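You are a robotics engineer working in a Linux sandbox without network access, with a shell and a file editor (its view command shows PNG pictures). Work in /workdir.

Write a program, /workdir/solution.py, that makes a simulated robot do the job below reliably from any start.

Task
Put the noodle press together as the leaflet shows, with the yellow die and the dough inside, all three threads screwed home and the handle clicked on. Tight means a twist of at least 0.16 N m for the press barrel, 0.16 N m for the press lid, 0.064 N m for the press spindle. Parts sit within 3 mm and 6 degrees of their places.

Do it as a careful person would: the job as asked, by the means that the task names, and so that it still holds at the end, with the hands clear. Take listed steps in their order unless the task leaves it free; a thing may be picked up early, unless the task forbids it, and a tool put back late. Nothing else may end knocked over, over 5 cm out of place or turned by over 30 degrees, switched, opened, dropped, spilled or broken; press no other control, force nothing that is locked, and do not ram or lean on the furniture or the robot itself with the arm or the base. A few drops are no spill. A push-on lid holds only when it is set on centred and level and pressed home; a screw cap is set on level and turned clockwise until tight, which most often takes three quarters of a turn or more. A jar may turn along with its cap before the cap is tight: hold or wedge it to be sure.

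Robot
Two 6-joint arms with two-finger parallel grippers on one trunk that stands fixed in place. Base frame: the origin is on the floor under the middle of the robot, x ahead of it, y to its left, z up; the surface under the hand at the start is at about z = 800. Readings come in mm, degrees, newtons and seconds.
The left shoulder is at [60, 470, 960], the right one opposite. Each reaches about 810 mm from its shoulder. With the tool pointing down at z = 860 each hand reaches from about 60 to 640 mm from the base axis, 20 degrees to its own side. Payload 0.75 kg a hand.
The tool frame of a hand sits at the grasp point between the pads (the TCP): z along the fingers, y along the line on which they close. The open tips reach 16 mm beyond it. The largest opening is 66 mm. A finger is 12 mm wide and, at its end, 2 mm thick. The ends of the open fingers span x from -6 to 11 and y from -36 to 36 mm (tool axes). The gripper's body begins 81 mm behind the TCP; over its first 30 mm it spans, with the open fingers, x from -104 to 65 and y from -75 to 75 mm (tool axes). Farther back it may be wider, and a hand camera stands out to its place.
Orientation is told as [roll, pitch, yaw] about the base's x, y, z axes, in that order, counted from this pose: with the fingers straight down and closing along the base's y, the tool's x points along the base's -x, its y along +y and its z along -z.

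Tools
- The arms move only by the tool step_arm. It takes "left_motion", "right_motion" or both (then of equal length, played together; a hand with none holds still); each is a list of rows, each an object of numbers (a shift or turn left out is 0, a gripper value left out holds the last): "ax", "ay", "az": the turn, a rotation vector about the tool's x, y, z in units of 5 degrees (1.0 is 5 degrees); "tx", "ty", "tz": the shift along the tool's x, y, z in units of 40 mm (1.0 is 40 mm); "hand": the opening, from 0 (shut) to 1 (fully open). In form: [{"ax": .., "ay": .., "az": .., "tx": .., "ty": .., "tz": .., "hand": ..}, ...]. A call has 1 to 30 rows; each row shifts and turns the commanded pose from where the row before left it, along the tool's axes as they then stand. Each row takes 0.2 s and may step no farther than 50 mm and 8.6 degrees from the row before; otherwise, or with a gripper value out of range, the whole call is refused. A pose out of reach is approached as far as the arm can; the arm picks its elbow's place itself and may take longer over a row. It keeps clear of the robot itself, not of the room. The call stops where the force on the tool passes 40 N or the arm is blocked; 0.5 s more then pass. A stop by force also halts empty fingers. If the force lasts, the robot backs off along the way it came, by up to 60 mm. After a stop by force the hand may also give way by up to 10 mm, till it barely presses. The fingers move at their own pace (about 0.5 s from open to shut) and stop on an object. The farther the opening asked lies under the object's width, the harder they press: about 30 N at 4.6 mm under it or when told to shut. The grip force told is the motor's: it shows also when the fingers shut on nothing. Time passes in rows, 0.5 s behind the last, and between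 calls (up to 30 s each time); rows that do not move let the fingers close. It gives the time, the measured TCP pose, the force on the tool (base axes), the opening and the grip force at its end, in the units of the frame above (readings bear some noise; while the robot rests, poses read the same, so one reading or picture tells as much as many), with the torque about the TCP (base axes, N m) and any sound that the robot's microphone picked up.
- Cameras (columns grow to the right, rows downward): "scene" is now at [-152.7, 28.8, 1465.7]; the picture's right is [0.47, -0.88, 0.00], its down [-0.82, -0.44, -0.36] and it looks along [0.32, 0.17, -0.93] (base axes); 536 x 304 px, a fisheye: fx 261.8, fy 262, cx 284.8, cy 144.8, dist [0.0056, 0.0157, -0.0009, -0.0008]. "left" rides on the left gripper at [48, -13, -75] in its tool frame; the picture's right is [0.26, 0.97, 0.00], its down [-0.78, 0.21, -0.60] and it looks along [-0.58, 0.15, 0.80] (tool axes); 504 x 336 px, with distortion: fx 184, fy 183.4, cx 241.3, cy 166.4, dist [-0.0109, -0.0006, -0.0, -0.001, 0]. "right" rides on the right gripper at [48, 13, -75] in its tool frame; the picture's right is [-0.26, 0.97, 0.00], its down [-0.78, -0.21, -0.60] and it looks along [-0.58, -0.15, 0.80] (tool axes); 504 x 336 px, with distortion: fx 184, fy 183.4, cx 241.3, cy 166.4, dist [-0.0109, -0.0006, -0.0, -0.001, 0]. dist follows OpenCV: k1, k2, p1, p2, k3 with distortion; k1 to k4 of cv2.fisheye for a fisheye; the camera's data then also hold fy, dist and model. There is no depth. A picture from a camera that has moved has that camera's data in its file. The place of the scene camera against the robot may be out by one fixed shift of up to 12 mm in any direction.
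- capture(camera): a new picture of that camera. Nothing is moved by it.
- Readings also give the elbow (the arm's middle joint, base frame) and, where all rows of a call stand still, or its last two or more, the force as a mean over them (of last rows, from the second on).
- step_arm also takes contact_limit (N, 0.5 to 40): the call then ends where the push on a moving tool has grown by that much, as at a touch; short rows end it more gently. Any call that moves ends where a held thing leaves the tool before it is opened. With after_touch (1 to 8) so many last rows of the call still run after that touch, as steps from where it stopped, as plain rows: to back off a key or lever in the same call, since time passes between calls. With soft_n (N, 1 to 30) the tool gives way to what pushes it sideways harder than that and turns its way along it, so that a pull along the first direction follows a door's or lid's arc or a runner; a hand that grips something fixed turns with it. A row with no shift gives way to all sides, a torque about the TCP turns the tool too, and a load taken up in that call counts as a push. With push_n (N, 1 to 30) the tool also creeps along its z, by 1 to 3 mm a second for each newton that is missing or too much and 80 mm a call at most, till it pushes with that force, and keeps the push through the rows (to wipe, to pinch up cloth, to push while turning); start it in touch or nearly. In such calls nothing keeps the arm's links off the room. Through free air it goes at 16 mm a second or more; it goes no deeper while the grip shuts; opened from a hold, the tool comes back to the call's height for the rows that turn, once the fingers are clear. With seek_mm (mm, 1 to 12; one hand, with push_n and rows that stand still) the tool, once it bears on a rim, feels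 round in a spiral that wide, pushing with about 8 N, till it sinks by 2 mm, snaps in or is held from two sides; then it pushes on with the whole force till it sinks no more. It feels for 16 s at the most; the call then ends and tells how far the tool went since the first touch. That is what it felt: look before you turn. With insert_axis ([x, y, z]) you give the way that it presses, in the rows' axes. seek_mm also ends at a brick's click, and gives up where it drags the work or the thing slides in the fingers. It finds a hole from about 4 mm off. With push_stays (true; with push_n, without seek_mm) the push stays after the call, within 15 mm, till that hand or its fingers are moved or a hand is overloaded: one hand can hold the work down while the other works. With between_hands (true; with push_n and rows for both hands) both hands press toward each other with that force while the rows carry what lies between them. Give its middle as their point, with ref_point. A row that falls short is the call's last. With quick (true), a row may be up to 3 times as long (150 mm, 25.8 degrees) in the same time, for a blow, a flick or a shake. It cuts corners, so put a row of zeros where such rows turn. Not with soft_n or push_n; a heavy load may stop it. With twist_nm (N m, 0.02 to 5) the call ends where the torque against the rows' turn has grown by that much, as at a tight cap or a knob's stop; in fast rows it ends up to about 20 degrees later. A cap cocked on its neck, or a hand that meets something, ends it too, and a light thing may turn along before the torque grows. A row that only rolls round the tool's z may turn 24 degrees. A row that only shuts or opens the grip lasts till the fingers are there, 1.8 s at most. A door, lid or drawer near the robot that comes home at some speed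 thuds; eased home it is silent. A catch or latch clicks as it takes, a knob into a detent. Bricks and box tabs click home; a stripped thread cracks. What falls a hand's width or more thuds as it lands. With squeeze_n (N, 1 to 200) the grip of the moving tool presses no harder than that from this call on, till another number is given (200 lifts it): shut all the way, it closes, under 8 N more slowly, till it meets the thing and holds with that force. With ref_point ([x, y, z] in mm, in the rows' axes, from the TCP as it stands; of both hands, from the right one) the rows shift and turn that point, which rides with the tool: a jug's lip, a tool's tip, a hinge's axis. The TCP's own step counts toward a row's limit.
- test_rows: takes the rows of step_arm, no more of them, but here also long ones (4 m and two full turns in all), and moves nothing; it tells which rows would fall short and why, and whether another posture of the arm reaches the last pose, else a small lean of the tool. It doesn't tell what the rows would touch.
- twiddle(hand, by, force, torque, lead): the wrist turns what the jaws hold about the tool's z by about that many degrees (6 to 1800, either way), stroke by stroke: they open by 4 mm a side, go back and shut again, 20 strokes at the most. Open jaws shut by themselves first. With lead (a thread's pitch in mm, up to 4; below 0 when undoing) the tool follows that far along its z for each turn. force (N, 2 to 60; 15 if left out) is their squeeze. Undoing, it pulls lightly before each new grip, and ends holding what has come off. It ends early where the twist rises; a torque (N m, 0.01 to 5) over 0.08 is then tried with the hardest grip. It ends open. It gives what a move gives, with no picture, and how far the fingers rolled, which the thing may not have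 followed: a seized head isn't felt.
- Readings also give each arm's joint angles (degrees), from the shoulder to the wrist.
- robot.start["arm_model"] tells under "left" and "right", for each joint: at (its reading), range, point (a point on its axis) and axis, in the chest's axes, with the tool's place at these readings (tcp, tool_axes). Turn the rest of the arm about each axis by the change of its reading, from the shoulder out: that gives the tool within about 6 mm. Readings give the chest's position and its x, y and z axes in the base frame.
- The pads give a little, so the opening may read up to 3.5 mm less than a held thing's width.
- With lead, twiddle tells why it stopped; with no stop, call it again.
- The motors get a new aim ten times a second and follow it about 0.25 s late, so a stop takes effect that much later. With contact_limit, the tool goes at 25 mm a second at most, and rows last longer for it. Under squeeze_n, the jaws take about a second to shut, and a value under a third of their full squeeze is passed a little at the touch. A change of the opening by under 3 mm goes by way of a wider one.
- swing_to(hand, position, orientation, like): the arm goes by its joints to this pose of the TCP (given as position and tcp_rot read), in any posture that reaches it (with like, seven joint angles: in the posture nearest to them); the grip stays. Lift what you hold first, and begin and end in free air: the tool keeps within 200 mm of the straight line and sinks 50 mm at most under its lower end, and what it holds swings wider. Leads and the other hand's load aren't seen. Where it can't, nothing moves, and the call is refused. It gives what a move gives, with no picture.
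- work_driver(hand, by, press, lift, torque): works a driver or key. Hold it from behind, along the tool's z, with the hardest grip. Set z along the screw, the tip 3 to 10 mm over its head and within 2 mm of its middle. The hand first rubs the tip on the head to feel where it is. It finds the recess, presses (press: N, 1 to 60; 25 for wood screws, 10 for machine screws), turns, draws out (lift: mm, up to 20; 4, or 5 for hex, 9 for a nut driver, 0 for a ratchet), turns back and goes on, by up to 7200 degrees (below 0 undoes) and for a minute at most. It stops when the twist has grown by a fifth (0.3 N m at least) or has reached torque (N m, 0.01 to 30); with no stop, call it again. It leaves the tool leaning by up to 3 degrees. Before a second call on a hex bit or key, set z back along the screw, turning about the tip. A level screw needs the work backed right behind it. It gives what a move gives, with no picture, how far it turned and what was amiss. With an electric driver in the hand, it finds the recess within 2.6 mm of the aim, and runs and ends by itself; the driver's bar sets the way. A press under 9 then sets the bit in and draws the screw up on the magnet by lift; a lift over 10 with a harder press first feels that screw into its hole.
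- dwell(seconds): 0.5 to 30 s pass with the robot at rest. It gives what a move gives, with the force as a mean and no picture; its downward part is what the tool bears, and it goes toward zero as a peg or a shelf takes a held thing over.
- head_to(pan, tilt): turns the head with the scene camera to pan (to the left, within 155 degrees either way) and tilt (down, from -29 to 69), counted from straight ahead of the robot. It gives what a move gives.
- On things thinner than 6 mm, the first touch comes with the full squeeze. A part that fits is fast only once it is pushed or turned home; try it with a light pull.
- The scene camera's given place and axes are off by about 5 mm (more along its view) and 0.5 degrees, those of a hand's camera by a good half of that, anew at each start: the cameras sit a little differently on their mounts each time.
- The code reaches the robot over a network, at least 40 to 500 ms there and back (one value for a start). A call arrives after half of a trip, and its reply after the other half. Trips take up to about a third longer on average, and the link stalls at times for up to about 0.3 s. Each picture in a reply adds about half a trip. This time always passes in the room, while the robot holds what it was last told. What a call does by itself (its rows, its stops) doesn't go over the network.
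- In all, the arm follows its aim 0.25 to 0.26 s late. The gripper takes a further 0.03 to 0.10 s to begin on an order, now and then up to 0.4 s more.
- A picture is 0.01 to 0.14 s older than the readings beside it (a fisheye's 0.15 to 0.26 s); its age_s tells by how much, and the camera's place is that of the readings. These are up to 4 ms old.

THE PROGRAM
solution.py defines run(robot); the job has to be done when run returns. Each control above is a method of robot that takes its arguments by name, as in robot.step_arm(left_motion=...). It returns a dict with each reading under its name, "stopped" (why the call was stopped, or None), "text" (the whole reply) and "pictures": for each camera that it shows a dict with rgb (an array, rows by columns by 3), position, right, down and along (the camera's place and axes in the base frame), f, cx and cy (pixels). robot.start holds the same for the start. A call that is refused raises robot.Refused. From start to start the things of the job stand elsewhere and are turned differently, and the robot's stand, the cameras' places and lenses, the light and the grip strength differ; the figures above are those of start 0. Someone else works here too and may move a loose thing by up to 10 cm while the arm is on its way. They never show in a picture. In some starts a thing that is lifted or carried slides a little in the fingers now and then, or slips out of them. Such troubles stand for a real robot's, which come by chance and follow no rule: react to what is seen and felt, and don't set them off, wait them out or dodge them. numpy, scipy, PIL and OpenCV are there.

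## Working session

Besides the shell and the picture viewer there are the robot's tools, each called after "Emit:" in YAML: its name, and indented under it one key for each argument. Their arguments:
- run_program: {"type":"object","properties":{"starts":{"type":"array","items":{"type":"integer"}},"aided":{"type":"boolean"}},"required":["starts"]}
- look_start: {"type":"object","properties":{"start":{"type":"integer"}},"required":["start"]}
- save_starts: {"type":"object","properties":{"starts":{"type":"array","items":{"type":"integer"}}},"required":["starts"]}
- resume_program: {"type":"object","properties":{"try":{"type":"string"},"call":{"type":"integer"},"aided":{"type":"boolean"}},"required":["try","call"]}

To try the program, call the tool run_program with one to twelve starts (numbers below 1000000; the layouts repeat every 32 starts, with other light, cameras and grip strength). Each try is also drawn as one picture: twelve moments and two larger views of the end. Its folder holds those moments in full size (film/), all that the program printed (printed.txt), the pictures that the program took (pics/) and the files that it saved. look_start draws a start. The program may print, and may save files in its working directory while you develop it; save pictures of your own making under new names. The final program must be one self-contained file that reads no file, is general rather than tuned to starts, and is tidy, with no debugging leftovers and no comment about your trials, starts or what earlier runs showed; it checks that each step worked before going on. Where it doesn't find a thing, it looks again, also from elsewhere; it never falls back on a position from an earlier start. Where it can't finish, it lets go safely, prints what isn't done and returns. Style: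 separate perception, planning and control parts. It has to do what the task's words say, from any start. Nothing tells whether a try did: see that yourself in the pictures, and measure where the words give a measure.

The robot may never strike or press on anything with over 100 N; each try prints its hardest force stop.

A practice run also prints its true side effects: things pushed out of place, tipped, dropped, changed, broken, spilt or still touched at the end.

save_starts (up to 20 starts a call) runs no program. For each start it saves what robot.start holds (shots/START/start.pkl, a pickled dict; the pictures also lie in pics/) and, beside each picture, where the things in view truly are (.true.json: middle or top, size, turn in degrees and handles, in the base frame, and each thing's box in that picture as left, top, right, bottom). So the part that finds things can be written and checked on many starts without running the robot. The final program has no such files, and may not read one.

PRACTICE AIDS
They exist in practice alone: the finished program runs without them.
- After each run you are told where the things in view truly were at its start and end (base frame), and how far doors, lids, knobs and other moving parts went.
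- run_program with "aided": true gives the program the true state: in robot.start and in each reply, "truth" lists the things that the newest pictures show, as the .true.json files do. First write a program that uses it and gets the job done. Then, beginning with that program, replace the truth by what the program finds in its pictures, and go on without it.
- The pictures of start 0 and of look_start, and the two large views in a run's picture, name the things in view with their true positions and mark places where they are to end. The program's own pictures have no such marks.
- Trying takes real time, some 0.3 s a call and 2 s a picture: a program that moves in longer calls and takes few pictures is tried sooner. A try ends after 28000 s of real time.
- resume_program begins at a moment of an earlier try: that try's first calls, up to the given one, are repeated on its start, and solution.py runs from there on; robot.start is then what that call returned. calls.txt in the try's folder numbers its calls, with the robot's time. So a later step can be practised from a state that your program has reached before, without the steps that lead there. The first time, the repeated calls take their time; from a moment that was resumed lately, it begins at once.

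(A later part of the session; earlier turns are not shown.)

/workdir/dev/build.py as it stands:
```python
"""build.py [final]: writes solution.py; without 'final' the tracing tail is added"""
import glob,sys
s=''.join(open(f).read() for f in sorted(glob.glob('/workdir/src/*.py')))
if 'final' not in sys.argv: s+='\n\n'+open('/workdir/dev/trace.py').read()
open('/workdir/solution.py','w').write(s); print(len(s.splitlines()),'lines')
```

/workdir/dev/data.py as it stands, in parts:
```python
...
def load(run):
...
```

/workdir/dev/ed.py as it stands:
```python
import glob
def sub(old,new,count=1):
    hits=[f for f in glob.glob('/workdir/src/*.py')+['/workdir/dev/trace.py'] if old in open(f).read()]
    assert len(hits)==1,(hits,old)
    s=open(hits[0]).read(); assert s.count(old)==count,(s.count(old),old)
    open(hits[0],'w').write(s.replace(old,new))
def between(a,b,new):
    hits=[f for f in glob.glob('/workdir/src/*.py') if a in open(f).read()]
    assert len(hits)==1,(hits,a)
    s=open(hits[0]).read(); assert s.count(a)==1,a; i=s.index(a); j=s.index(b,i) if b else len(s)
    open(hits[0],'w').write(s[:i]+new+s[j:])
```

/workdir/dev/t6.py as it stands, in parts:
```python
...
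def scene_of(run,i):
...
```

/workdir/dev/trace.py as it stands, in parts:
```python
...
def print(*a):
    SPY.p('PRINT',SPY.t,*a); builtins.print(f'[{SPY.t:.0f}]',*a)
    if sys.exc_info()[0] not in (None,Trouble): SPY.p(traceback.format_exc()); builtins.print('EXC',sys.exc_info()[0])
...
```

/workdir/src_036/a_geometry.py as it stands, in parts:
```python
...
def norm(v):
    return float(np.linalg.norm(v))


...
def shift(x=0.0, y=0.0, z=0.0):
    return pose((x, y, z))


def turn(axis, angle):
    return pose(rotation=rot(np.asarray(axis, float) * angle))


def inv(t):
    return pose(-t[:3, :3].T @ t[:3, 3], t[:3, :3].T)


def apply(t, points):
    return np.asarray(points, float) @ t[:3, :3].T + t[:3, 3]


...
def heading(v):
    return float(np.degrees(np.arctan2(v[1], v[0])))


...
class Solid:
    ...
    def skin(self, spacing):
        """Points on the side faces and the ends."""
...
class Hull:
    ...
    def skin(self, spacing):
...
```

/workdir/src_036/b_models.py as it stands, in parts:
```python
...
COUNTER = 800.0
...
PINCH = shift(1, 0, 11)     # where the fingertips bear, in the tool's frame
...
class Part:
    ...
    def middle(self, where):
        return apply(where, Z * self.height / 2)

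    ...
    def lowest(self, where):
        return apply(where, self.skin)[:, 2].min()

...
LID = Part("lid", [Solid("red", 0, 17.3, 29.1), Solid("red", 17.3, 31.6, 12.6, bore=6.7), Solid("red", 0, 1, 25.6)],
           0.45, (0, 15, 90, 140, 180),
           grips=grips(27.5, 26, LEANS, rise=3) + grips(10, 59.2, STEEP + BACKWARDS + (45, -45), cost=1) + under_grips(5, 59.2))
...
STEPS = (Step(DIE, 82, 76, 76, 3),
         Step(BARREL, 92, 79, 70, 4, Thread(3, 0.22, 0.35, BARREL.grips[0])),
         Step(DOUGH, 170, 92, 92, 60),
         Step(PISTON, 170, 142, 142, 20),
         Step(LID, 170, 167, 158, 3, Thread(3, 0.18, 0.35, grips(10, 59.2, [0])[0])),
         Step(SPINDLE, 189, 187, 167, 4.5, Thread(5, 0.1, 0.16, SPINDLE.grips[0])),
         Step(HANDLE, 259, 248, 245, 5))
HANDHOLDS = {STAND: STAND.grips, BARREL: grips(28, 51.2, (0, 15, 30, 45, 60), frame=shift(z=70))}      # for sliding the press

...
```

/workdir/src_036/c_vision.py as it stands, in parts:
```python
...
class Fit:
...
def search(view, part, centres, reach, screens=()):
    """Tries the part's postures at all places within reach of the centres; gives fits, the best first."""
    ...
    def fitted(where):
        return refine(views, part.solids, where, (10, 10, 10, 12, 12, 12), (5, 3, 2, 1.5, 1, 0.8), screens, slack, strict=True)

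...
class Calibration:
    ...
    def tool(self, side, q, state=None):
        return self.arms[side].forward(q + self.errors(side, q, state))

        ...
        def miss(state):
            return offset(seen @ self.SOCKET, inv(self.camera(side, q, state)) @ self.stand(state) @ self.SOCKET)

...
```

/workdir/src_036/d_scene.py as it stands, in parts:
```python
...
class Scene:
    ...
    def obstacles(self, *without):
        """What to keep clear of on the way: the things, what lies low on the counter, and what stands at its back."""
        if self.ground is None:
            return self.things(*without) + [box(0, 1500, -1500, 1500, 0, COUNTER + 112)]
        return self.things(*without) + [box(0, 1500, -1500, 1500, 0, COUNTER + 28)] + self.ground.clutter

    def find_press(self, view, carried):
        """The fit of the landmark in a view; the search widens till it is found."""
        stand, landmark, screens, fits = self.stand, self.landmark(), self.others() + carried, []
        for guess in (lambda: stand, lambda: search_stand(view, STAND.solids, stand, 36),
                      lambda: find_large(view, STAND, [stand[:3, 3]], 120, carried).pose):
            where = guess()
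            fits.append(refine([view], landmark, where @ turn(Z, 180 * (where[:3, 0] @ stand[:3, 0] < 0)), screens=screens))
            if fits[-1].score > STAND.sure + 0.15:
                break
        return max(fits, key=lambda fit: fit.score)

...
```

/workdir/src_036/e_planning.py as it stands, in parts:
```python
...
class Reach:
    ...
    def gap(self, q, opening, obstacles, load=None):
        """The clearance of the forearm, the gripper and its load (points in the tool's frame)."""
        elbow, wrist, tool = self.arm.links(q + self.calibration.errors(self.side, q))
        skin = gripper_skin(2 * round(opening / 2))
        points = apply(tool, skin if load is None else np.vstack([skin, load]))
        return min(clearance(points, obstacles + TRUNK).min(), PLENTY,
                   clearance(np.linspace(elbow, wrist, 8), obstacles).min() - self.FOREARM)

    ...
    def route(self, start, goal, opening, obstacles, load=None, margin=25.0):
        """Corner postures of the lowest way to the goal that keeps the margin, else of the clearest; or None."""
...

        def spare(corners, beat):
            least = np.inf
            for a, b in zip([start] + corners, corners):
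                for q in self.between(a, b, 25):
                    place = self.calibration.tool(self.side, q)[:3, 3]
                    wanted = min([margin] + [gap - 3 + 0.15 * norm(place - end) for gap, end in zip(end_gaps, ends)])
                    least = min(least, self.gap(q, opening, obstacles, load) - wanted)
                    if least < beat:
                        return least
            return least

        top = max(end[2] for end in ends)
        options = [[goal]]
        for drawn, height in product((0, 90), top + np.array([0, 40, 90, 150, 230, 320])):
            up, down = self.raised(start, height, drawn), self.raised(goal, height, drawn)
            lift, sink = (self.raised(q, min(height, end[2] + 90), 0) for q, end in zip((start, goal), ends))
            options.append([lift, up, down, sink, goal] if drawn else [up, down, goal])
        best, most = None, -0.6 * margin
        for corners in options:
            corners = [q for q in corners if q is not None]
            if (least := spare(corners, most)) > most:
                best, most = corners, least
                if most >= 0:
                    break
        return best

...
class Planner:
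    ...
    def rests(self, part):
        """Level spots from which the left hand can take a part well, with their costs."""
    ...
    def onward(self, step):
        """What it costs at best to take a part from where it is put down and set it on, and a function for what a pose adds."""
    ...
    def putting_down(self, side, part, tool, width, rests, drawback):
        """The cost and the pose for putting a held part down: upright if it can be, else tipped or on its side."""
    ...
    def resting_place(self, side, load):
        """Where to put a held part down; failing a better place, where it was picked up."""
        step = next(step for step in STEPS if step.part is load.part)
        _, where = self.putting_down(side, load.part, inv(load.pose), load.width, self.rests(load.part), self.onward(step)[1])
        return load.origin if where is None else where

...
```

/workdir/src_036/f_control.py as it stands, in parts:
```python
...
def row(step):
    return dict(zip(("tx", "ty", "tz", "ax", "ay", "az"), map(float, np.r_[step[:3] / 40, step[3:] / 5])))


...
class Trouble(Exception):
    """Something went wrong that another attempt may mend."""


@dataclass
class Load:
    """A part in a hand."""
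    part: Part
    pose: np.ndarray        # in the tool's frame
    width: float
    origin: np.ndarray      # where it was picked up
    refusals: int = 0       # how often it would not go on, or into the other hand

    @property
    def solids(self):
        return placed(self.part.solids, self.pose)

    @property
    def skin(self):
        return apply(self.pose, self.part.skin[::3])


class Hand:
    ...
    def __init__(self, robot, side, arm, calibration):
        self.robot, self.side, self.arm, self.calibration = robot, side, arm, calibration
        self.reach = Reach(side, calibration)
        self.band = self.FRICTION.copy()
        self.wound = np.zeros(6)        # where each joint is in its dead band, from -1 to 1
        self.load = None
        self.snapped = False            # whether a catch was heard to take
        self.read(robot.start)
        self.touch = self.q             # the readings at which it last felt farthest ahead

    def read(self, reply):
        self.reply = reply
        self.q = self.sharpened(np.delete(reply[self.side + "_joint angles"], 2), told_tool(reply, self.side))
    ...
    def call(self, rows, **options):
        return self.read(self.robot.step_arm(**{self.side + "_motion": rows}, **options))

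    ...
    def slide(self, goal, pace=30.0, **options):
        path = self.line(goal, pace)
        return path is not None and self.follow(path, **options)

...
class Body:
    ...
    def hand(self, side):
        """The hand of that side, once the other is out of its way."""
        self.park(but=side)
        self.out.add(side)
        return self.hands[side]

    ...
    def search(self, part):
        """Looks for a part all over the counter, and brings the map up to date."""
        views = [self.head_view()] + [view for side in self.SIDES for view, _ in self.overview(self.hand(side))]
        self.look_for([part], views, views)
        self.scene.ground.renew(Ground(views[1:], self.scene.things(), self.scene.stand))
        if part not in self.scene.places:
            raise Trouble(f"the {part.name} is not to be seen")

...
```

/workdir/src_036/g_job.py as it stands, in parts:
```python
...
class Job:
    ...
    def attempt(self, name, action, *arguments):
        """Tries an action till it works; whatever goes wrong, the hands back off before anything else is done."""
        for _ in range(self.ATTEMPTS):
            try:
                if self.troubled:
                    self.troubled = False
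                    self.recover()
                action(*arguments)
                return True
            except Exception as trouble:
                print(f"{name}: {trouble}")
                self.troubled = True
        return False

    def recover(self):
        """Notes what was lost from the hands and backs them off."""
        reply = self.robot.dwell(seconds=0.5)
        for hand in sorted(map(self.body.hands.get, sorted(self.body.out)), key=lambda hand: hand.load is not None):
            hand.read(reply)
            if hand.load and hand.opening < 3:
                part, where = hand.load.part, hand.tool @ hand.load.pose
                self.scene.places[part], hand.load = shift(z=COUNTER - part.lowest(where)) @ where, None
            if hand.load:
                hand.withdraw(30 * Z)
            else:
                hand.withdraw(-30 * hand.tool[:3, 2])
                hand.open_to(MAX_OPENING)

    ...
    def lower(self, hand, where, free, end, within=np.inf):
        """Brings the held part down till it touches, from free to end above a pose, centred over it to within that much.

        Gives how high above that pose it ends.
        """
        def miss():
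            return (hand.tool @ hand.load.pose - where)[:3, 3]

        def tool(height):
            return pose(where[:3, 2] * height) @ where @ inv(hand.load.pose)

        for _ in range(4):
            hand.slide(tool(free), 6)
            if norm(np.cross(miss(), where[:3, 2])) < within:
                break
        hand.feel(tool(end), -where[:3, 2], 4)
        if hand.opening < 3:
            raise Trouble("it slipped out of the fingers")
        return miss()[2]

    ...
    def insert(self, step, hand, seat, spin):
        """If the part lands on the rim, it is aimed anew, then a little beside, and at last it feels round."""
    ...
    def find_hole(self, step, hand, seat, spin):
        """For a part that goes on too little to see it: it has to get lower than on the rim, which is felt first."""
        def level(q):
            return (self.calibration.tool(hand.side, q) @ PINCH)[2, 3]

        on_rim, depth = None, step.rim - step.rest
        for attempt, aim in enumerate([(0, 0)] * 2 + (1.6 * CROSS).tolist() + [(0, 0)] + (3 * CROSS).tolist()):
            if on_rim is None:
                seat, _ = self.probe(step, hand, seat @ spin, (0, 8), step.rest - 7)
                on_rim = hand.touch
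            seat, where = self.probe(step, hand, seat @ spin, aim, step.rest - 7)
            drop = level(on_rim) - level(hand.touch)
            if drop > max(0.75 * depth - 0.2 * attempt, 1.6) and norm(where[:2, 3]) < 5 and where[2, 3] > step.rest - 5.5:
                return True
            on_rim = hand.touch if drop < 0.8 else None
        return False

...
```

View /workdir/runs/036_start158/film.png

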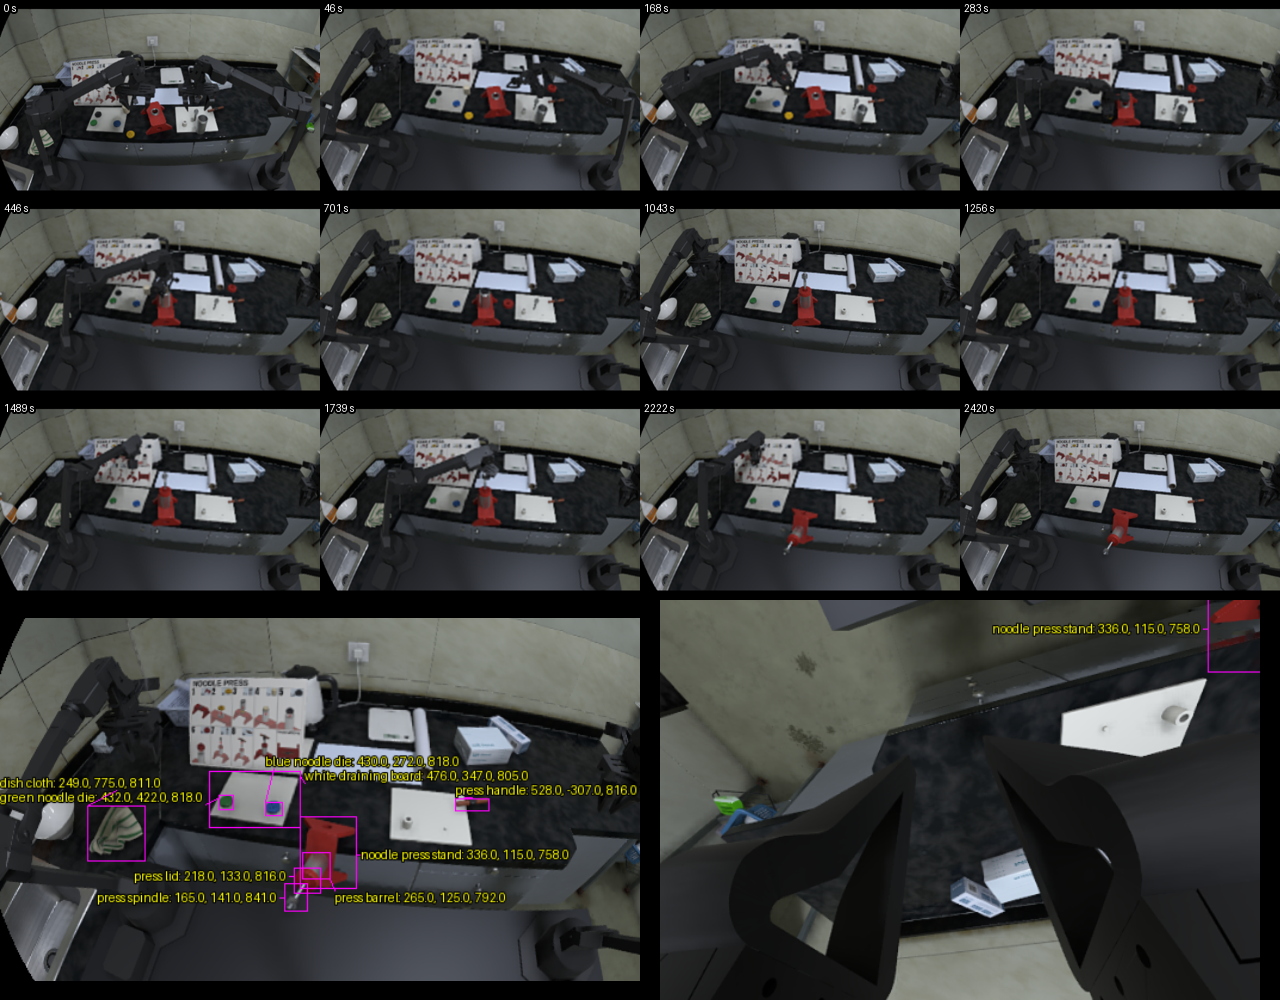

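```bash
cd /workdir; sed -n '/> set_on spindle t=939/,/PRINT 1008/p' runs/036_start158/log.txt | grep -v '^find_press\|^refit' | sed 's/ T \[[^]]*\]//; s/; the commanded.*//; s/ (left hand): the force on the tool changed by as much as was asked//' | cut -c1-170 | sed -n 4,52p; ls runs/036_start158/film; cd dev; python3 - <<'E'
import cv2,glob,numpy as np
fs=sorted(glob.glob('/workdir/runs/036_start158/film/*'))
ims=[cv2.imread(f) for f in fs if f.endswith('png')]
print([i.shape for i in ims][:2])
h,w=ims[0].shape[:2]
cr=[cv2.resize(i[int(h*.2):int(h*.7),int(w*.5):int(w*.95)],None,fx=1.7,fy=1.7) for i in ims[:12] if i.shape==ims[0].shape]
cv2.imwrite('m.png',np.vstack([np.hstack(cr[k:k+3]) for k in range(0,12,3)]))
E
```

```text
  #429 958.3 step {'left_mo': 17} [399.2, 113.2, 1100.3] [9.3, 51.7, 127.1] F [3.8, -2.9, -0.5] o 24.8 20.6  
  #430 capture left 103
sight rel[ -2.8   2.7 218.2] t1.3 cpu0.5
  #431 960.6 step {'left_mo': 4} [404.2, 110.8, 1076.3] [8.7, 49.9, 127.5] F [-0.3, 0.6, -0.1] o 24.8 21.0  
  #432 capture left 104
sight rel[  0.6   3.  194.2] t1.0 
  #433 962.5 step {'left_mo': 2} [395.5, 104.7, 1076.9] [8.4, 51.0, 126.6] F [4.4, -3.0, 0.1] o 24.8 20.9  
  #434 964.6 step {'left_mo': 5, 'contact': 4} [396.6, 104.2, 1071.6] [8.2, 51.2, 126.9] F [0.0, -0.9, 1.5] o 24.8 20.5 stopped in row 4
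  #435 965.6 step {'left_mo': 1} [397.1, 103.6, 1071.4] [8.1, 51.4, 127.1] F [-0.5, 1.0, 7.8] o 24.8 20.9  
  #436 966.5 step {'left_mo': 1} [396.1, 104.1, 1071.7] [7.8, 50.8, 126.5] F [-0.7, 1.8, 3.2] o 24.8 20.5  
bears True z1065.3 
lower 189.7 (to 180) miss[ 0.6 -0.9] touch[ 399.    96.7 1058.7] 
  #437 capture left 105
sight rel[ -7.2  -5.9 189.6] t0.5 
  #438 968.4 step {'left_mo': 2} [400.0, 110.7, 1071.8] [8.2, 50.7, 127.1] F [3.4, -3.3, -1.6] o 24.8 20.8  
  #439 969.3 step {'left_mo': 1} [401.2, 111.6, 1074.5] [7.5, 51.0, 126.8] F [1.9, -0.5, -2.0] o 24.8 20.9  
  #440 970.2 step {'left_mo': 1} [400.5, 109.7, 1075.6] [7.4, 51.3, 126.7] F [3.7, -2.3, -1.2] o 24.8 21.1  
  #441 972.3 step {'left_mo': 5, 'contact': 4} [401.7, 109.5, 1071.6] [8.1, 51.5, 127.3] F [-1.4, 0.5, 0.3] o 24.8 20.7 stopped in row 4
  #442 973.4 step {'left_mo': 2} [402.7, 108.7, 1071.2] [8.6, 51.6, 128.0] F [0.8, -0.1, 7.1] o 24.8 20.8  
  #443 974.3 step {'left_mo': 1} [403.4, 110.3, 1068.9] [8.2, 51.1, 127.6] F [-1.7, 2.8, 6.1] o 24.8 21.0  
bears True z1062.4 
lower 186.5 (to 180) miss[0.6 0.5] touch[ 404.6  101.5 1058.5] 
  #444 capture left 106
sight rel[ -0.7   2.4 186.5] t0.6 
  #445 976.2 step {'left_mo': 2} [403.2, 109.9, 1069.2] [7.4, 49.9, 126.6] F [-3.8, 5.4, -3.3] o 24.8 20.8  
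  #446 977.5 step {'left_mo': 2} [403.4, 108.8, 1071.0] [7.5, 50.4, 126.3] F [0.9, 2.0, -14.5] o 24.8 21.0  
  #447 978.4 step {'left_mo': 1} [403.6, 107.4, 1072.2] [7.3, 50.8, 126.2] F [0.9, 0.9, -14.5] o 24.8 20.5  
  #448 979.3 step {'left_mo': 1} [403.9, 106.6, 1073.1] [7.3, 51.3, 126.0] F [1.9, 1.0, -14.7] o 24.8 21.0  
  #449 981.3 step {'left_mo': 4, 'contact': 4} [404.5, 107.5, 1072.7] [7.6, 51.6, 126.7] F [-4.8, 6.4, 2.8] o 24.5 20.6 stopped in row 3
  #450 982.4 step {'left_mo': 2} [404.8, 106.2, 1072.7] [7.6, 52.2, 126.7] F [-4.8, 6.4, 9.0] o 24.5 21.4  
  #451 983.4 step {'left_mo': 1} [404.7, 107.5, 1072.3] [7.7, 52.0, 126.8] F [-6.2, 7.2, 7.5] o 24.5 21.2  
bears True z1065.8 
lower 189.5 (to 180) miss[ 1.3 -2.3] touch[ 406.6   98.9 1060. ] 
  #452 capture left 107
sight rel[ -0.3   2.9 186.9] t0.5 
  #453 985.5 step {'left_mo': 2} [403.5, 109.2, 1072.4] [7.1, 50.8, 126.2] F [-2.6, 4.1, -6.8] o 24.5 20.9  
  #454 986.6 step {'left_mo': 2} [404.2, 106.2, 1074.5] [6.5, 51.7, 125.7] F [-0.8, 1.6, -13.7] o 24.8 20.5  
  #455 987.7 step {'left_mo': 1} [404.4, 105.6, 1076.4] [7.3, 52.3, 126.0] F [0.5, 2.1, -14.8] o 24.8 21.0  
  #456 988.8 step {'left_mo': 1} [404.7, 105.2, 1076.8] [7.5, 52.5, 126.4] F [0.5, 1.2, -12.8] o 24.5 21.4  
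  #457 990.2 step {'left_mo': 4, 'contact': 4} [405.0, 105.7, 1076.1] [7.7, 52.3, 126.9] F [-5.5, 5.7, 3.4] o 24.5 21.3 stopped in row 1
  #458 991.1 step {'left_mo': 1} [405.4, 104.6, 1076.4] [7.8, 53.1, 127.0] F [-5.1, 6.1, 11.3] o 24.5 21.1  
  #459 992.0 step {'left_mo': 1} [405.2, 105.6, 1075.9] [7.8, 52.9, 127.1] F [-5.5, 8.0, 7.2] o 24.5 20.8  
bears True z1069.4 
lower 190.5 (to 180) miss[ 2.1 -3.8] touch[ 407.1   97.2 1063.8] 
  #460 capture left 108
sight rel[ -1.    0.8 187.4] t1.1 
  #461 993.9 step {'left_mo': 1} [405.0, 106.8, 1076.1] [7.9, 52.8, 126.8] F [-4.9, 4.7, -7.1] o 24.5 21.3  
  #462 995.0 step {'left_mo': 2} [404.7, 106.8, 1076.3] [7.9, 52.7, 126.7] F [-4.4, 4.6, -15.0] o 24.5 21.4  
  #463 996.0 step {'left_mo': 1} [405.6, 103.9, 1079.0] [8.5, 53.7, 127.6] F [-3.1, 2.2, -17.3] o 24.8 21.1  
00_0s.png
01_46s.png
02_168s.png
03_283s.png
04_446s.png
05_701s.png
06_1043s.png
07_1256s.png
08_1489s.png
09_1739s.png
10_2222s.png
11_2420s.png
[(400, 640, 3), (400, 640, 3)]
```

View /workdir/dev/m.png

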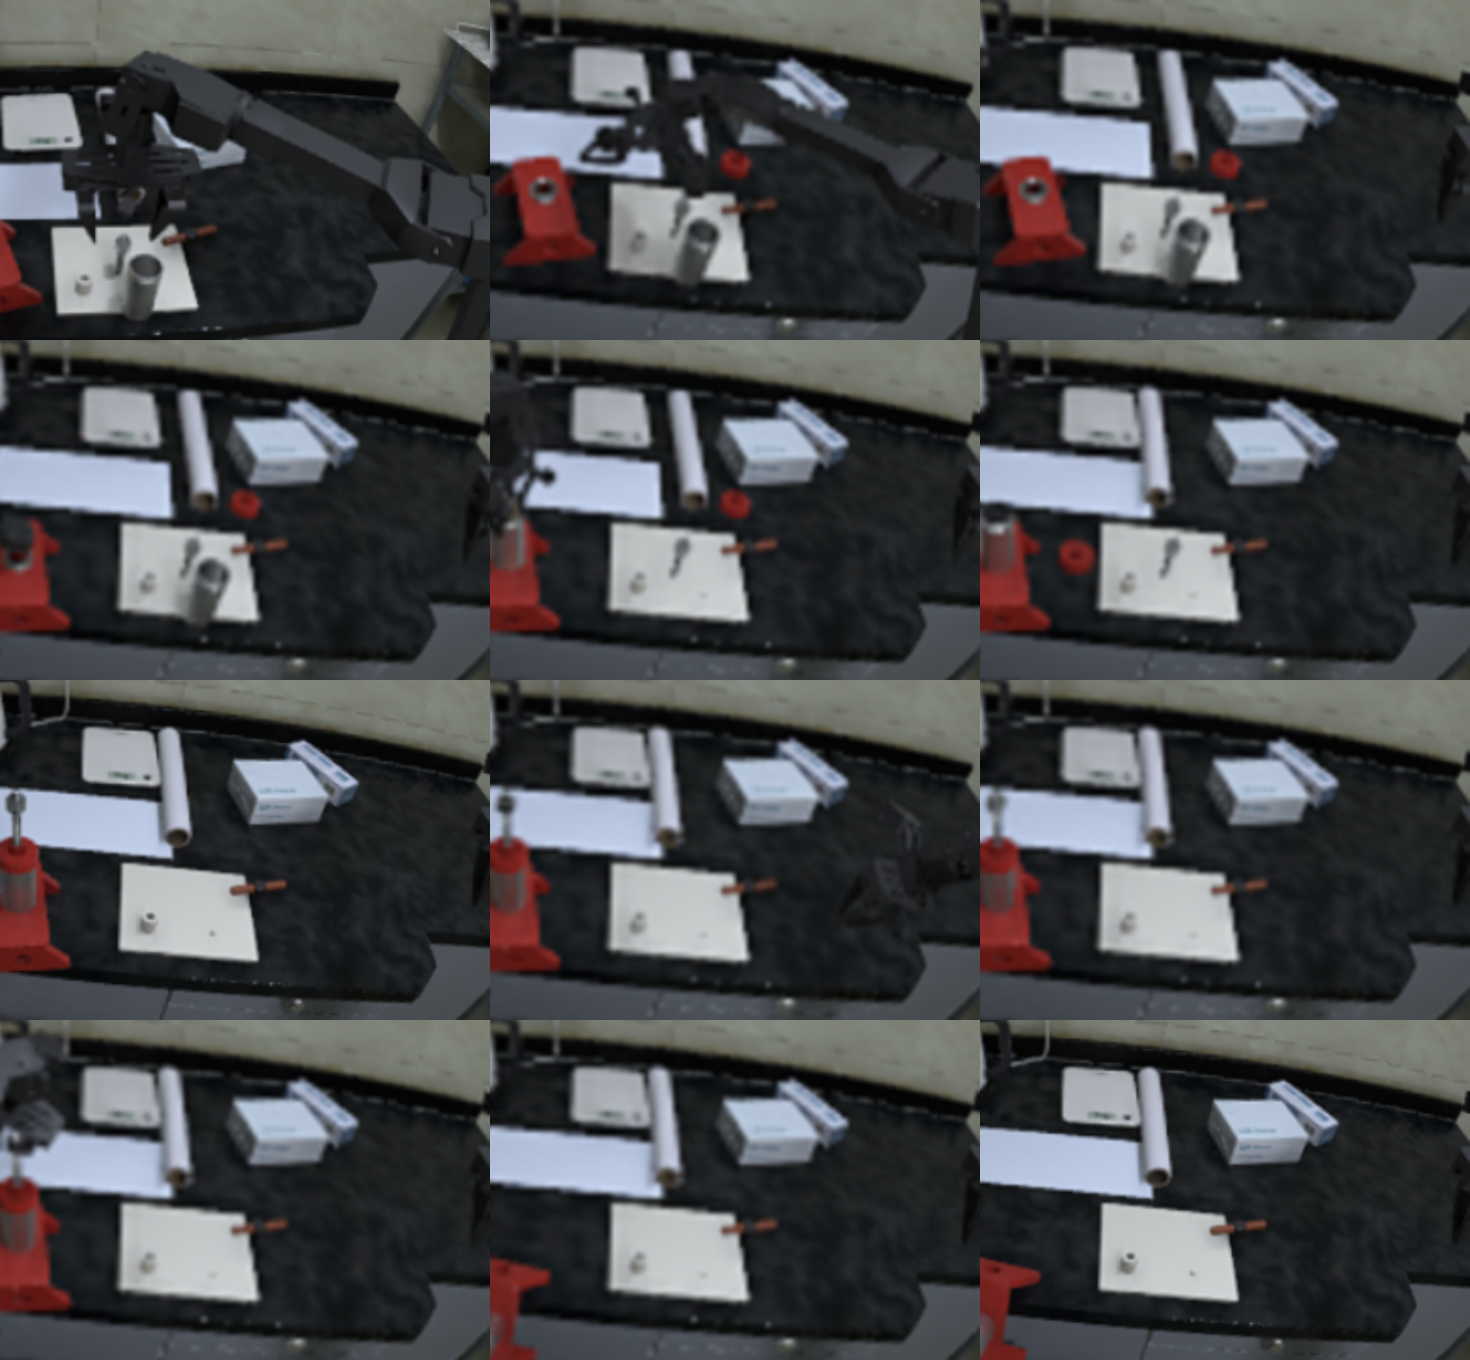

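```bash
cd /workdir; W=170 dev/s 036_start158 '> carry_out lid' '> set_on lid' 30 | grep -v '^sight rel\|^stroke'; sed -n '/> carry_out lid/,/> put_down/p' runs/036_start158/log.txt | grep '  #' | sed 's/ T \[[^]]*\]//; s/; the commanded.*//; s/ (.* hand): the force on the tool changed by as much as was asked//' | cut -c1-150 | tail -16; ls -d runs/*_start30 runs/*_start62 runs/*_start94 runs/*_start126 2>/dev/null
```

```text
> carry_out lid t=635.1
dragging now 1.66 stay 
@76 examine lid r60 s0.86 [657 -301.2 816] t0 T[655 -303 815] t0 y104 z0
direct 6.69 right w26 lean45 tool-tilt45 hd71
relay 4.33 right w26 lean30 tool-tilt30 hd11
@77 refine pick n1 s0.84 sh1.00 d[0 0.3 1.2 0.2 -0.2 0] 
refine pick n3 s0.85 sh1.00 d[0 0 0 -0.1 0.1 0] 
approach True [-1.3 0.9 -0.4 -0.2 -0.4 -0.3] 
@78 refit_held lid s0.78 sh0.88 d[0.3 0 -0.8 0.1 0.8 -0] [653.8 -299.1 860.2] t1 T[652 -302 860] t1 y105 z44 
> put_down 
resting_place [480 -16 815.8] t0
@79 refit_held lid s0.81 sh0.84 d[9 1.1 0.4 2.1 -15.3 0.1] [484.7 -15.3 842.8] t15 T[484 -19 843] t19 y142 z18 
lower -1.6 (to -26) miss[3.5 2.5] touch[483.7 -13 830.3] 
@81 examine lid r60 s0.90 [481.2 -16 816.3] t1 T[482 -18 815] t0 y142 z0
direct 2.28 left w26 lean30 tool-tilt30 hd-4
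@82 refine pick n1 s0.93 sh1.00 d[-0.3 -0.6 -0.7 0.1 -0.4 -0] 
refine pick n3 s0.91 sh1.00 d[0.1 0 0.1 -0.1 -0.2 0] 
approach True [-1.2 -0.3 0.4 0.2 -0.1 0.3] 
@83 refit_held lid s0.78 sh0.76 d[0.1 -0.6 -0.5 -0.5 -0.4 0] [481.3 -14.5 859.3] t1 T[481 -18 859] t1 y143 z43 
dragging now 1.66 stay 
> set_on lid t=741.8
  #279 639.6 step {'left_mo': 13} [269.0, 464.7, 1129.9] [-3.7, -1.6, 3.1] F [2.6, -0.9, 1.8] o 28.3 0.1  
  #280 644.8 step {'right_m': 17} [594.7, -329.8, 939.5] [-0.6, -13.2, 16.8] F [-4.7, -1.1, -0.1] o 61.6 0.1  
  #281 capture right 75
  #282 649.8 step {'right_m': 15} [613.1, -297.9, 907.5] [11.3, -10.2, -64.8] F [-2.8, -1.2, 1.1] o 61.6 0.1  
  #283 capture right 76
  #284 665.3 step {'right_m': 1} [613.3, -297.0, 907.6] [11.3, -10.0, -64.8] F [-6.3, -2.8, -1.0] o 43.8 0.0  
  #285 669.1 step {'right_m': 14} [627.7, -311.2, 872.5] [-1.1, -29.6, 12.0] F [6.7, 1.5, -0.5] o 43.8 0.1  
  #286 capture right 77
  #287 671.0 step {'right_m': 2} [637.0, -304.1, 869.4] [-0.8, -30.2, 12.7] F [-5.0, -1.6, -0.6] o 43.8 0.0  
  #288 671.9 step {'right_m': 1} [637.9, -305.6, 862.7] [-0.6, -29.9, 12.2] F [-3.9, -0.1, 1.8] o 43.8 0.0  
  #289 673.9 step {'right_m': 6, 'contact': 6} [645.6, -305.6, 849.6] [-0.7, -29.7, 11.7] F [-4.2, -1.6, 1.0] o 43.8 0.1  
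  #290 675.3 step {'right_m': 3, 'contact': 6} [648.3, -303.3, 843.1] [-0.7, -29.7, 12.4] F [-4.7, -2.1, 0.8] o 43.8 0.0  
  #291 676.3 step {'right_m': 1, 'contact': 6} [650.8, -302.1, 841.8] [-0.8, -30.2, 12.7] F [-3.1, -1.2, 1.5] o 43.8 0.1  
  #292 677.4 step {'right_m': 1} [651.6, -301.8, 841.9] [-0.9, -30.1, 12.6] F [-3.2, -1.4, 1.6] o 25.2 21.1  
  #293 679.1 step {'right_m': 5} [648.8, -301.2, 885.7] [-1.0, -29.5, 12.8] F [-0.1, -0.4, -2.3] o 25.2 21.4  
  #294 capture right 78
runs/021_start30
runs/031_start30
```

```bash
cd /workdir; cat > /tmp/st.py <<'E'
import re,glob
for f in sorted(glob.glob('/workdir/runs/03[1-6]_*/log.txt')):
    L=open(f).read().split('\n')
    for i,l in enumerate(L):
        m=re.match(r'> set_on (lid|spindle)',l)
        if not m: continue
        seq=[];cur=[];pre=True;tz=''
        for k in L[i+1:]:
            if k.startswith('> release') or k.startswith('PRINT') or k.startswith('> put_down'): break
            if k.startswith('  #') and 'step' in k:
                if 'contact' in k: pre=False
                elif pre: cur.append(float(re.search(r'F \[[^,]*,[^,]*, ([^\]]*)\]',k).group(1)))
            if k.startswith('lower'): seq.append([min(cur[-4:] or [0]),'']); cur=[]; pre=True; fresh=True
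            if k.startswith('refit_held') and seq and not seq[-1][1]:
                z=re.search(r'T\[.*z(-?\d+)',k); seq[-1][1]=z.group(1) if z else '?'
        if len(seq)>2 or (len(seq)==2 and seq[1][0]<-6): print(f[14:27],m.group(1)[:3],' '.join(f'{a:.0f}>{b}' for a,b in seq[1:]), '| first',seq[0])
E
python3 /tmp/st.py | cut -c1-170
```

```text
031_start24/l spi -4>189 -1>187 | first [-4.8, '193']
031_start27/l spi -4>188 -1>188 0>188 -2>187 | first [0.0, '189']
032_start70/l lid -3>170 -2>170 | first [-1.8, '167']
032_start74/l spi -3>189 -3>189 -4>189 -3>189 -4>187 | first [-4.0, '189']
032_start79/l lid -1>170 -2>167 | first [-1.4, '170']
032_start79/l spi -4>188 -1>187 | first [-2.2, '189']
033_start102/ lid -3>167 -3>167 | first [-2.6, '167']
033_start105/ spi -3>189 -3>188 -4>189 -4>187 | first [-4.0, '189']
033_start122/ spi -4>189 -4>187 | first [-4.3, '189']
034_start131/ spi -2>190 -3>189 -3>190 | first [0.6, '189']
034_start132/ lid -3>170 1>168 -2>168 -1>167 | first [-2.8, '170']
034_start135/ lid -1>170 -3>169 -2>170 -3>170 -2>167 | first [-0.9, '170']
034_start136/ lid -3>170 -3>170 -1>169 | first [-2.1, '170']
034_start136/ spi -0>188 -2>189 -2>187 | first [-2.0, '189']
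034_start137/ lid -3>170 -3>167 | first [-2.8, '170']
034_start138/ lid -1>167 -3>167 -2>168 -2>167 -3>168 -2>167 | first [-2.3, '169']
034_start139/ lid -4>170 -3>167 | first [-3.3, '169']
034_start142/ lid -2>168 -2>169 -2>169 -2>167 | first [-0.7, '170']
034_start144/ spi -3>188 -1>189 -3>187 | first [-1.7, '189']
035_start147/ lid -2>167 -2>168 -2>167 | first [-2.7, '167']
035_start148/ lid -2>167 -3>167 | first [-2.1, '169']
036_start154/ lid -2>169 -2>170 -2>167 | first [-0.7, '170']
036_start157/ lid -3>167 0>167 | first [-1.3, '169']
036_start158/ lid -2>170 -3>167 | first [-2.5, '168']
036_start158/ spi -2>187 -15>187 -15>187 -17>188 | first [-0.5, '189']
036_start159/ lid -2>170 -2>167 | first [-1.0, '170']
036_start168/ lid -3>170 -4>169 -3>169 -2>167 | first [-3.3, '170']
```

```bash
cd /workdir; cat > /tmp/e2.py <<'E'
import sys; sys.path.insert(0,'/workdir/dev')
from ed import *
sub('''        self.touch = self.q
        self.call([row(np.r_[-way @ start[:3, :3], 0, 0, 0])])
        return True
''','''        shoved = self.q
        self.call([row(np.r_[-way @ start[:3, :3], 0, 0, 0])])
        self.touch = max(shoved, self.q, key=lambda q: (self.calibration.tool(self.side, q) @ PINCH)[:3, 3] @ way)
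        return True
''')
sub('''    refusals: int = 0       # how often it would not go on, or into the other hand
''','''    refusals: int = 0       # how often it would not go on, or into the other hand
    caught: bool = False    # whether it has resisted being lifted
''')
sub('''            hand.slide(tool(free), 6)
            if norm(np.cross(miss(), where[:3, 2])) < within:
''','''            hand.slide(tool(free), 6)
            hand.load.caught |= hand.force[2] < -10
            if hand.load.caught or norm(np.cross(miss(), where[:3, 2])) < within:
''')
sub('''        """For a part that goes on too little to see it: it has to get lower than on the rim, which is felt first."""
''','''        """For a part that goes on too little to see it: it has to get lower than on the rim, or catch in its thread."""
''')
sub('''            if drop > max(0.75 * depth - 0.2 * attempt, 1.6) and norm(where[:2, 3]) < 5 and where[2, 3] > step.rest - 5.5:
                return True
''','''            sunk = hand.load.caught or drop > max(0.75 * depth - 0.2 * attempt, 1.6)
            if sunk and norm(where[:2, 3]) < 5 and where[2, 3] > step.rest - 5.5:
                return True
''')
sub('''                part, where = hand.load.part, hand.tool @ hand.load.pose
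                self.scene.places[part], hand.load = shift(z=COUNTER - part.lowest(where)) @ where, None
''','''                self.scene.note_loss(hand.load.part, hand.tool @ hand.load.pose)
                hand.load = None
''')
sub('''    def find_press(self, view, carried):
''','''    def note_loss(self, part, where):
        """Notes where to look first for a part that left the hand at that pose: on the press, or on the counter below."""
        on_stand = inv(self.stand) @ where
        if norm(part.middle(on_stand)[:2]) < 25:
            self.fitted[part] = shift(z=STEP_OF[part].rest) @ turn(Z, heading(on_stand[:3, 0]))
        else:
            self.places[part] = shift(z=COUNTER - part.lowest(where)) @ where

    def find_press(self, view, carried):
''')
sub('''HANDHOLDS = {''','''STEP_OF = {step.part: step for step in STEPS}
HANDHOLDS = {''')
sub('''        step = next(step for step in STEPS if step.part is load.part)
        _, where = self.putting_down(side, load.part, inv(load.pose), load.width, self.rests(load.part), self.onward(step)[1])
''','''        _, drawback = self.onward(STEP_OF[load.part])
        _, where = self.putting_down(side, load.part, inv(load.pose), load.width, self.rests(load.part), drawback)
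''')
sub('''    """Something went wrong that another attempt may mend."""
''','''    """Something went wrong that another attempt may mend."""


class Missing(Trouble):
    """A search of the whole counter was in vain."""
''')
sub('''            raise Trouble(f"the {part.name} is not to be seen")''','''            raise Missing(f"the {part.name} is not to be seen")''')
sub('''        for _ in range(self.ATTEMPTS):
            try:''','''        left = self.ATTEMPTS
        while left > 0:
            try:''')
sub('''                self.troubled = True
        return False
''','''                self.troubled = True
                left -= 3 if isinstance(trouble, Missing) else 1
        return False
''')
E
python3 /tmp/e2.py && python3 dev/build.py; cat dev/t6.py | head -30; grep -n "def distance" -A12 src/a_geometry.py
```

```text
2752 lines
from sh import *
def scene_of(run,i):
    d=sorted(glob.glob(f'/workdir/runs/{run}*'))[0]; S=shots(run); C=pickle.load(open(d+'/cal.pkl','rb'))
    arms={h:Arm(h,C['start']) for h in('left','right')}; cal=Calibration(arms,C['mounts']); cal.state=C['state']; s=S[i]
    cal.set_stand(s['stand'],1,1); sc=Scene(cal); P={**PART,'leaflet':LEAFLET,'holder':HOLDER}
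    sc.places={P[n]:w for n,w in s['places'].items()}; sc.fitted={P[n]:w for n,w in s['fitted'].items()}; sc.fast=[P[n] for n in s['fast']]
    g=sc.ground=Ground.__new__(Ground); g.__dict__.update(C['ground']); g.edge=max(g.edge,192); g.bright[g.XS<g.edge+8]=0; g.__dict__.pop('rooms',0)
    if hasattr(g,'plains'): g.plain=g.plains>0
    if not hasattr(g,'plain'):
        k=next(i for i,s in enumerate(S) if 'die' in s.get('places',{}))
        vs=[View(s['pic'],cal.camera(s['cam'],s['q']),placed(fingers(s['opening']),cal.tool(s['cam'],s['q']))) for s in S[:k] if 'q' in s]
        sc.ground=Ground(vs,placed(STAND.solids,S[k]['stand'])+placed(LEAFLET.solids,S[k]['places']['leaflet']),S[k]['stand'])
    return sc,Planner(sc,{h:Reach(h,cal) for h in arms}),S
def G(g): return 'none' if g is None else f"{g.side} w{g.grip.width} lean{tilt(g.grip.tool@DOWN):.0f} tool-tilt{tilt(g.tool@DOWN):.0f} hd{heading(g.tool[:3,2]):.0f}"
if __name__=='__main__':
    for r in('023_start12','023_start14','023_start17'):
        sc,pl,S=scene_of(r,21)
        for h in(STAND,BARREL):
            t=time.process_time(); p=pl.dragging(h); print(r,sc.stand[:2,3],pl.site_cost(sc.stand[:3,3]),p and (G(p[0]),p[1],pl.site_cost(sc.stand[:3,3]+p[1])),time.process_time()-t)
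    sc,pl,S=scene_of('023_start13',84); t=time.process_time(); c,g=pl.relay(HANDLE); print(c,G(g),time.process_time()-t)
    c,w=pl.putting_down(g.side,HANDLE,g.grip.tool,24,pl.rests(HANDLE)); print(c,w[:3,3],tilt(w),heading(w[:3,0])); sc.places[HANDLE]=w; c,g=pl.direct(STEPS[-1]); print(c,G(g))
202:    def distance(self, points):
203-        """Signed distance of the points from the solid (exact enough near it)."""
204-        own = apply(self.to_own, points)
205-        if self.polygon is None:
206-            radial = np.hypot(own[:, 0], own[:, 1])
207-            across = np.maximum(radial - self.radius, self.bore - radial if self.bore else -np.inf)
208-        else:
209-            across = (own[:, :2] @ self.normals.T - self.levels).max(1)
210-        along = np.maximum(own[:, 2] - self.z1, self.z0 - own[:, 2])
211-        return np.where((across > 0) & (along > 0), np.hypot(across, along), np.maximum(across, along))
212-
213-    def skin(self, spacing):
214-        """Points on the side faces and the ends."""
--
248:    def distance(self, points):
249-        return (points @ self.planes[:, :3].T + self.planes[:, 3]).max(1)
250-
251-    def skin(self, spacing):
252-        points = [self.corners]
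253-        for face in self.corners[self.faces]:
254-            count = int(np.ceil(np.linalg.norm(face - np.roll(face, 1, 0), axis=1).max() / spacing))
255-            shares = [(i, j, count - i - j) for i in range(count + 1) for j in range(count + 1 - i)]
256-            points.append(np.array(shares) / count @ face)
257-        points = np.vstack(points)
258-        return points[np.sort(np.unique(np.round(points / spacing), axis=0, return_index=True)[1])]
259-
260-    def moved(self, t):
```

```bash
cd /workdir; cat > /tmp/e3.py <<'E'
import sys; sys.path.insert(0,'/workdir/dev')
from ed import *
sub('''        def spare(corners, beat):
''','''        def wanted(place):
            """Near an end of the way less room will do; an obstacle that the end lies in is left steeply."""
            spans = [(gap - 3, norm(place - end)) for gap, end in zip(end_gaps, ends)]
            return min([margin] + [min(max(gap, 0) + 0.15 * far, gap + 0.7 * far) for gap, far in spans])

        def spare(corners, beat):
''')
sub('''                    place = self.calibration.tool(self.side, q)[:3, 3]
                    wanted = min([margin] + [gap - 3 + 0.15 * norm(place - end) for gap, end in zip(end_gaps, ends)])
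                    least = min(least, self.gap(q, opening, obstacles, load) - wanted)
''','''                    least = min(least, self.gap(q, opening, obstacles, load) - wanted(self.calibration.tool(self.side, q)[:3, 3]))
''')
sub('''        best, most = None, -0.6 * margin
''','''        best, most = None, min(0, *end_gaps) - 0.6 * margin
''')
E
cat > /tmp/rt.py <<'E'
import sys; sys.path.insert(0,'/workdir/dev')
from t6 import *
sc,pl,S=scene_of('036_start158',78)
r=pl.reaches['right']; s=S[78]; q0=s['q']; q1=S[79]['q']
n,sol,w=s['fits'][0]
held=inv(s['tool'])@shift(654,-299,844.4); skin=apply(held,LID.skin[::3])
obs=sc.obstacles()
for a,b in((q0,q1),(q1,q0)):
    t=time.process_time(); c=r.route(a,b,25,obs,skin); print(len(c),round(time.process_time()-t,1),r.gap(a,25,obs,skin))
    for p,n in zip([a]+c,c):
        if np.abs(p-n).max()>.01: print('  ',' '.join(str(np.round(apply(r.calibration.tool('right',q),skin).min(0)[[2]]-800).astype(int).tolist()+np.round(r.calibration.tool('right',q)[:2,3]).astype(int).tolist()) for q in r.between(p,n,40)))
E
cd dev; OMP_NUM_THREADS=1 python3 /tmp/rt.py; cd ..; python3 /tmp/e3.py; python3 dev/build.py; cd dev;  OMP_NUM_THREADS=1 python3 /tmp/rt.py
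```

```text
1 0.3 -40.655556579077995
   [42, 639, -264] [40, 626, -230] [38, 611, -197] [36, 593, -164] [34, 574, -133] [32, 553, -103] [30, 530, -74] [28, 505, -47] [26, 479, -21]
1 0.2 -1.7569785947645187
   [28, 505, -47] [30, 530, -74] [32, 553, -103] [34, 574, -133] [36, 593, -164] [38, 611, -197] [40, 626, -230] [42, 639, -264] [44, 651, -300]
2755 lines
3 0.5 -40.655556579077995
   [74, 653, -299] [104, 653, -299] [134, 651, -300]
   [134, 639, -264] [134, 626, -230] [134, 611, -197] [134, 593, -164] [134, 574, -133] [134, 552, -103] [134, 530, -74] [134, 505, -47] [134, 479, -21]
   [97, 481, -19] [61, 481, -19] [26, 479, -21]
3 0.5 -1.7569785947645187
   [61, 481, -19] [97, 481, -19] [134, 479, -21]
   [134, 505, -47] [134, 530, -74] [134, 552, -103] [134, 574, -133] [134, 593, -164] [134, 611, -197] [134, 626, -230] [134, 639, -264] [134, 651, -300]
   [104, 653, -299] [74, 653, -299] [44, 651, -300]
```

```bash
cd /workdir; dev/f 036_start163 '> carry_out die' 'PRINT 1' 12; grep -B4 'PRINT 16[78]' runs/036_start163/log.txt | cut -c1-200; echo; W=150 dev/s 036_start162 '> carry_out die' '> set_on die' 30; echo; grep -h 'approach False\|REJECTED' runs/036_*/log.txt | sort | uniq -c | head -20
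```

```text
> carry_out die t=107.3
dragging now 1.31 stay 
@22 examine die r60 s0.95 [241.5 453.8 815.4] t2 T[233 456 818] t0 y126 z10
direct 0.93 left w44 lean0 tool-tilt0 hd15
@23 refine pick n1 s0.98 sh1.00 d[1.3 0.8 1 0.8 -1.4 -0] 
approach True [-0.2 -0.9 -0.2 0 0 -0.2] 
PRINT 167.9 die: the fingers did not close on it as they should
> carry_out die t=171
dragging now 1.31 stay 
@25 examine die r60 s0.92 [339.9 441.7 815.9] t3 T[330 443 818] t0 y124 z10
@27 examine die r60 s0.95 [337.9 440.5 817.1] t2 T[330 443 818] t0 y124 z10
direct 0.93 left w44 lean0 tool-tilt0 hd2
  #61 165.6 step {'left_mo': 2, 'contact': 6} [233.1, 455.8, 833.0] [0.0, 3.0, -2.9] F [0.7, -0.4, 1.5] T [0.0, 0.13, 0.02] o 62.0 0.1  
approach True [-0.2 -0.9 -0.2  0.   0.  -0.2] 
  #62 166.8 step {'left_mo': 1} [232.5, 456.2, 831.8] [0.1, 3.1, -2.9] F [-0.2, -0.2, 0.2] T [0.0, -0.03, 0.0] o 0.0 25.8  
  #63 167.9 step {'left_mo': 1} [232.2, 456.3, 831.6] [0.1, 3.2, -2.9] F [0.6, 0.1, 0.8] T [-0.01, 0.1, 0.01] o 62.0 0.0  
PRINT 167.9 die: the fingers did not close on it as they should

> carry_out die t=109.9
@22 examine die r60 s0.96 [548.3 104 805] t2 T[544 110 808] t0 y-94 z0
direct 1.56 left w44 lean15 tool-tilt15 hd-6
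@23 refine pick n1 s0.96 sh1.00 d[1 1.8 0.4 0.2 -1.2 -0] 
refine pick n3 s0.96 sh1.00 d[0.5 0 -0.5 -0.2 -1.2 0] 
approach True [-1.2 -0.2 -1 0 -0.3 0] 
@24 refit_held die s0.91 sh0.86 d[-0.7 0 1.9 0 -1.5 0] [546 106.9 849.5] t1 T[541 111 851] t0 y-93 z43 
> set_on die t=169.6
> carry_out die t=198.5
> set_on die t=198.5

      4 observe REJECTED 
```

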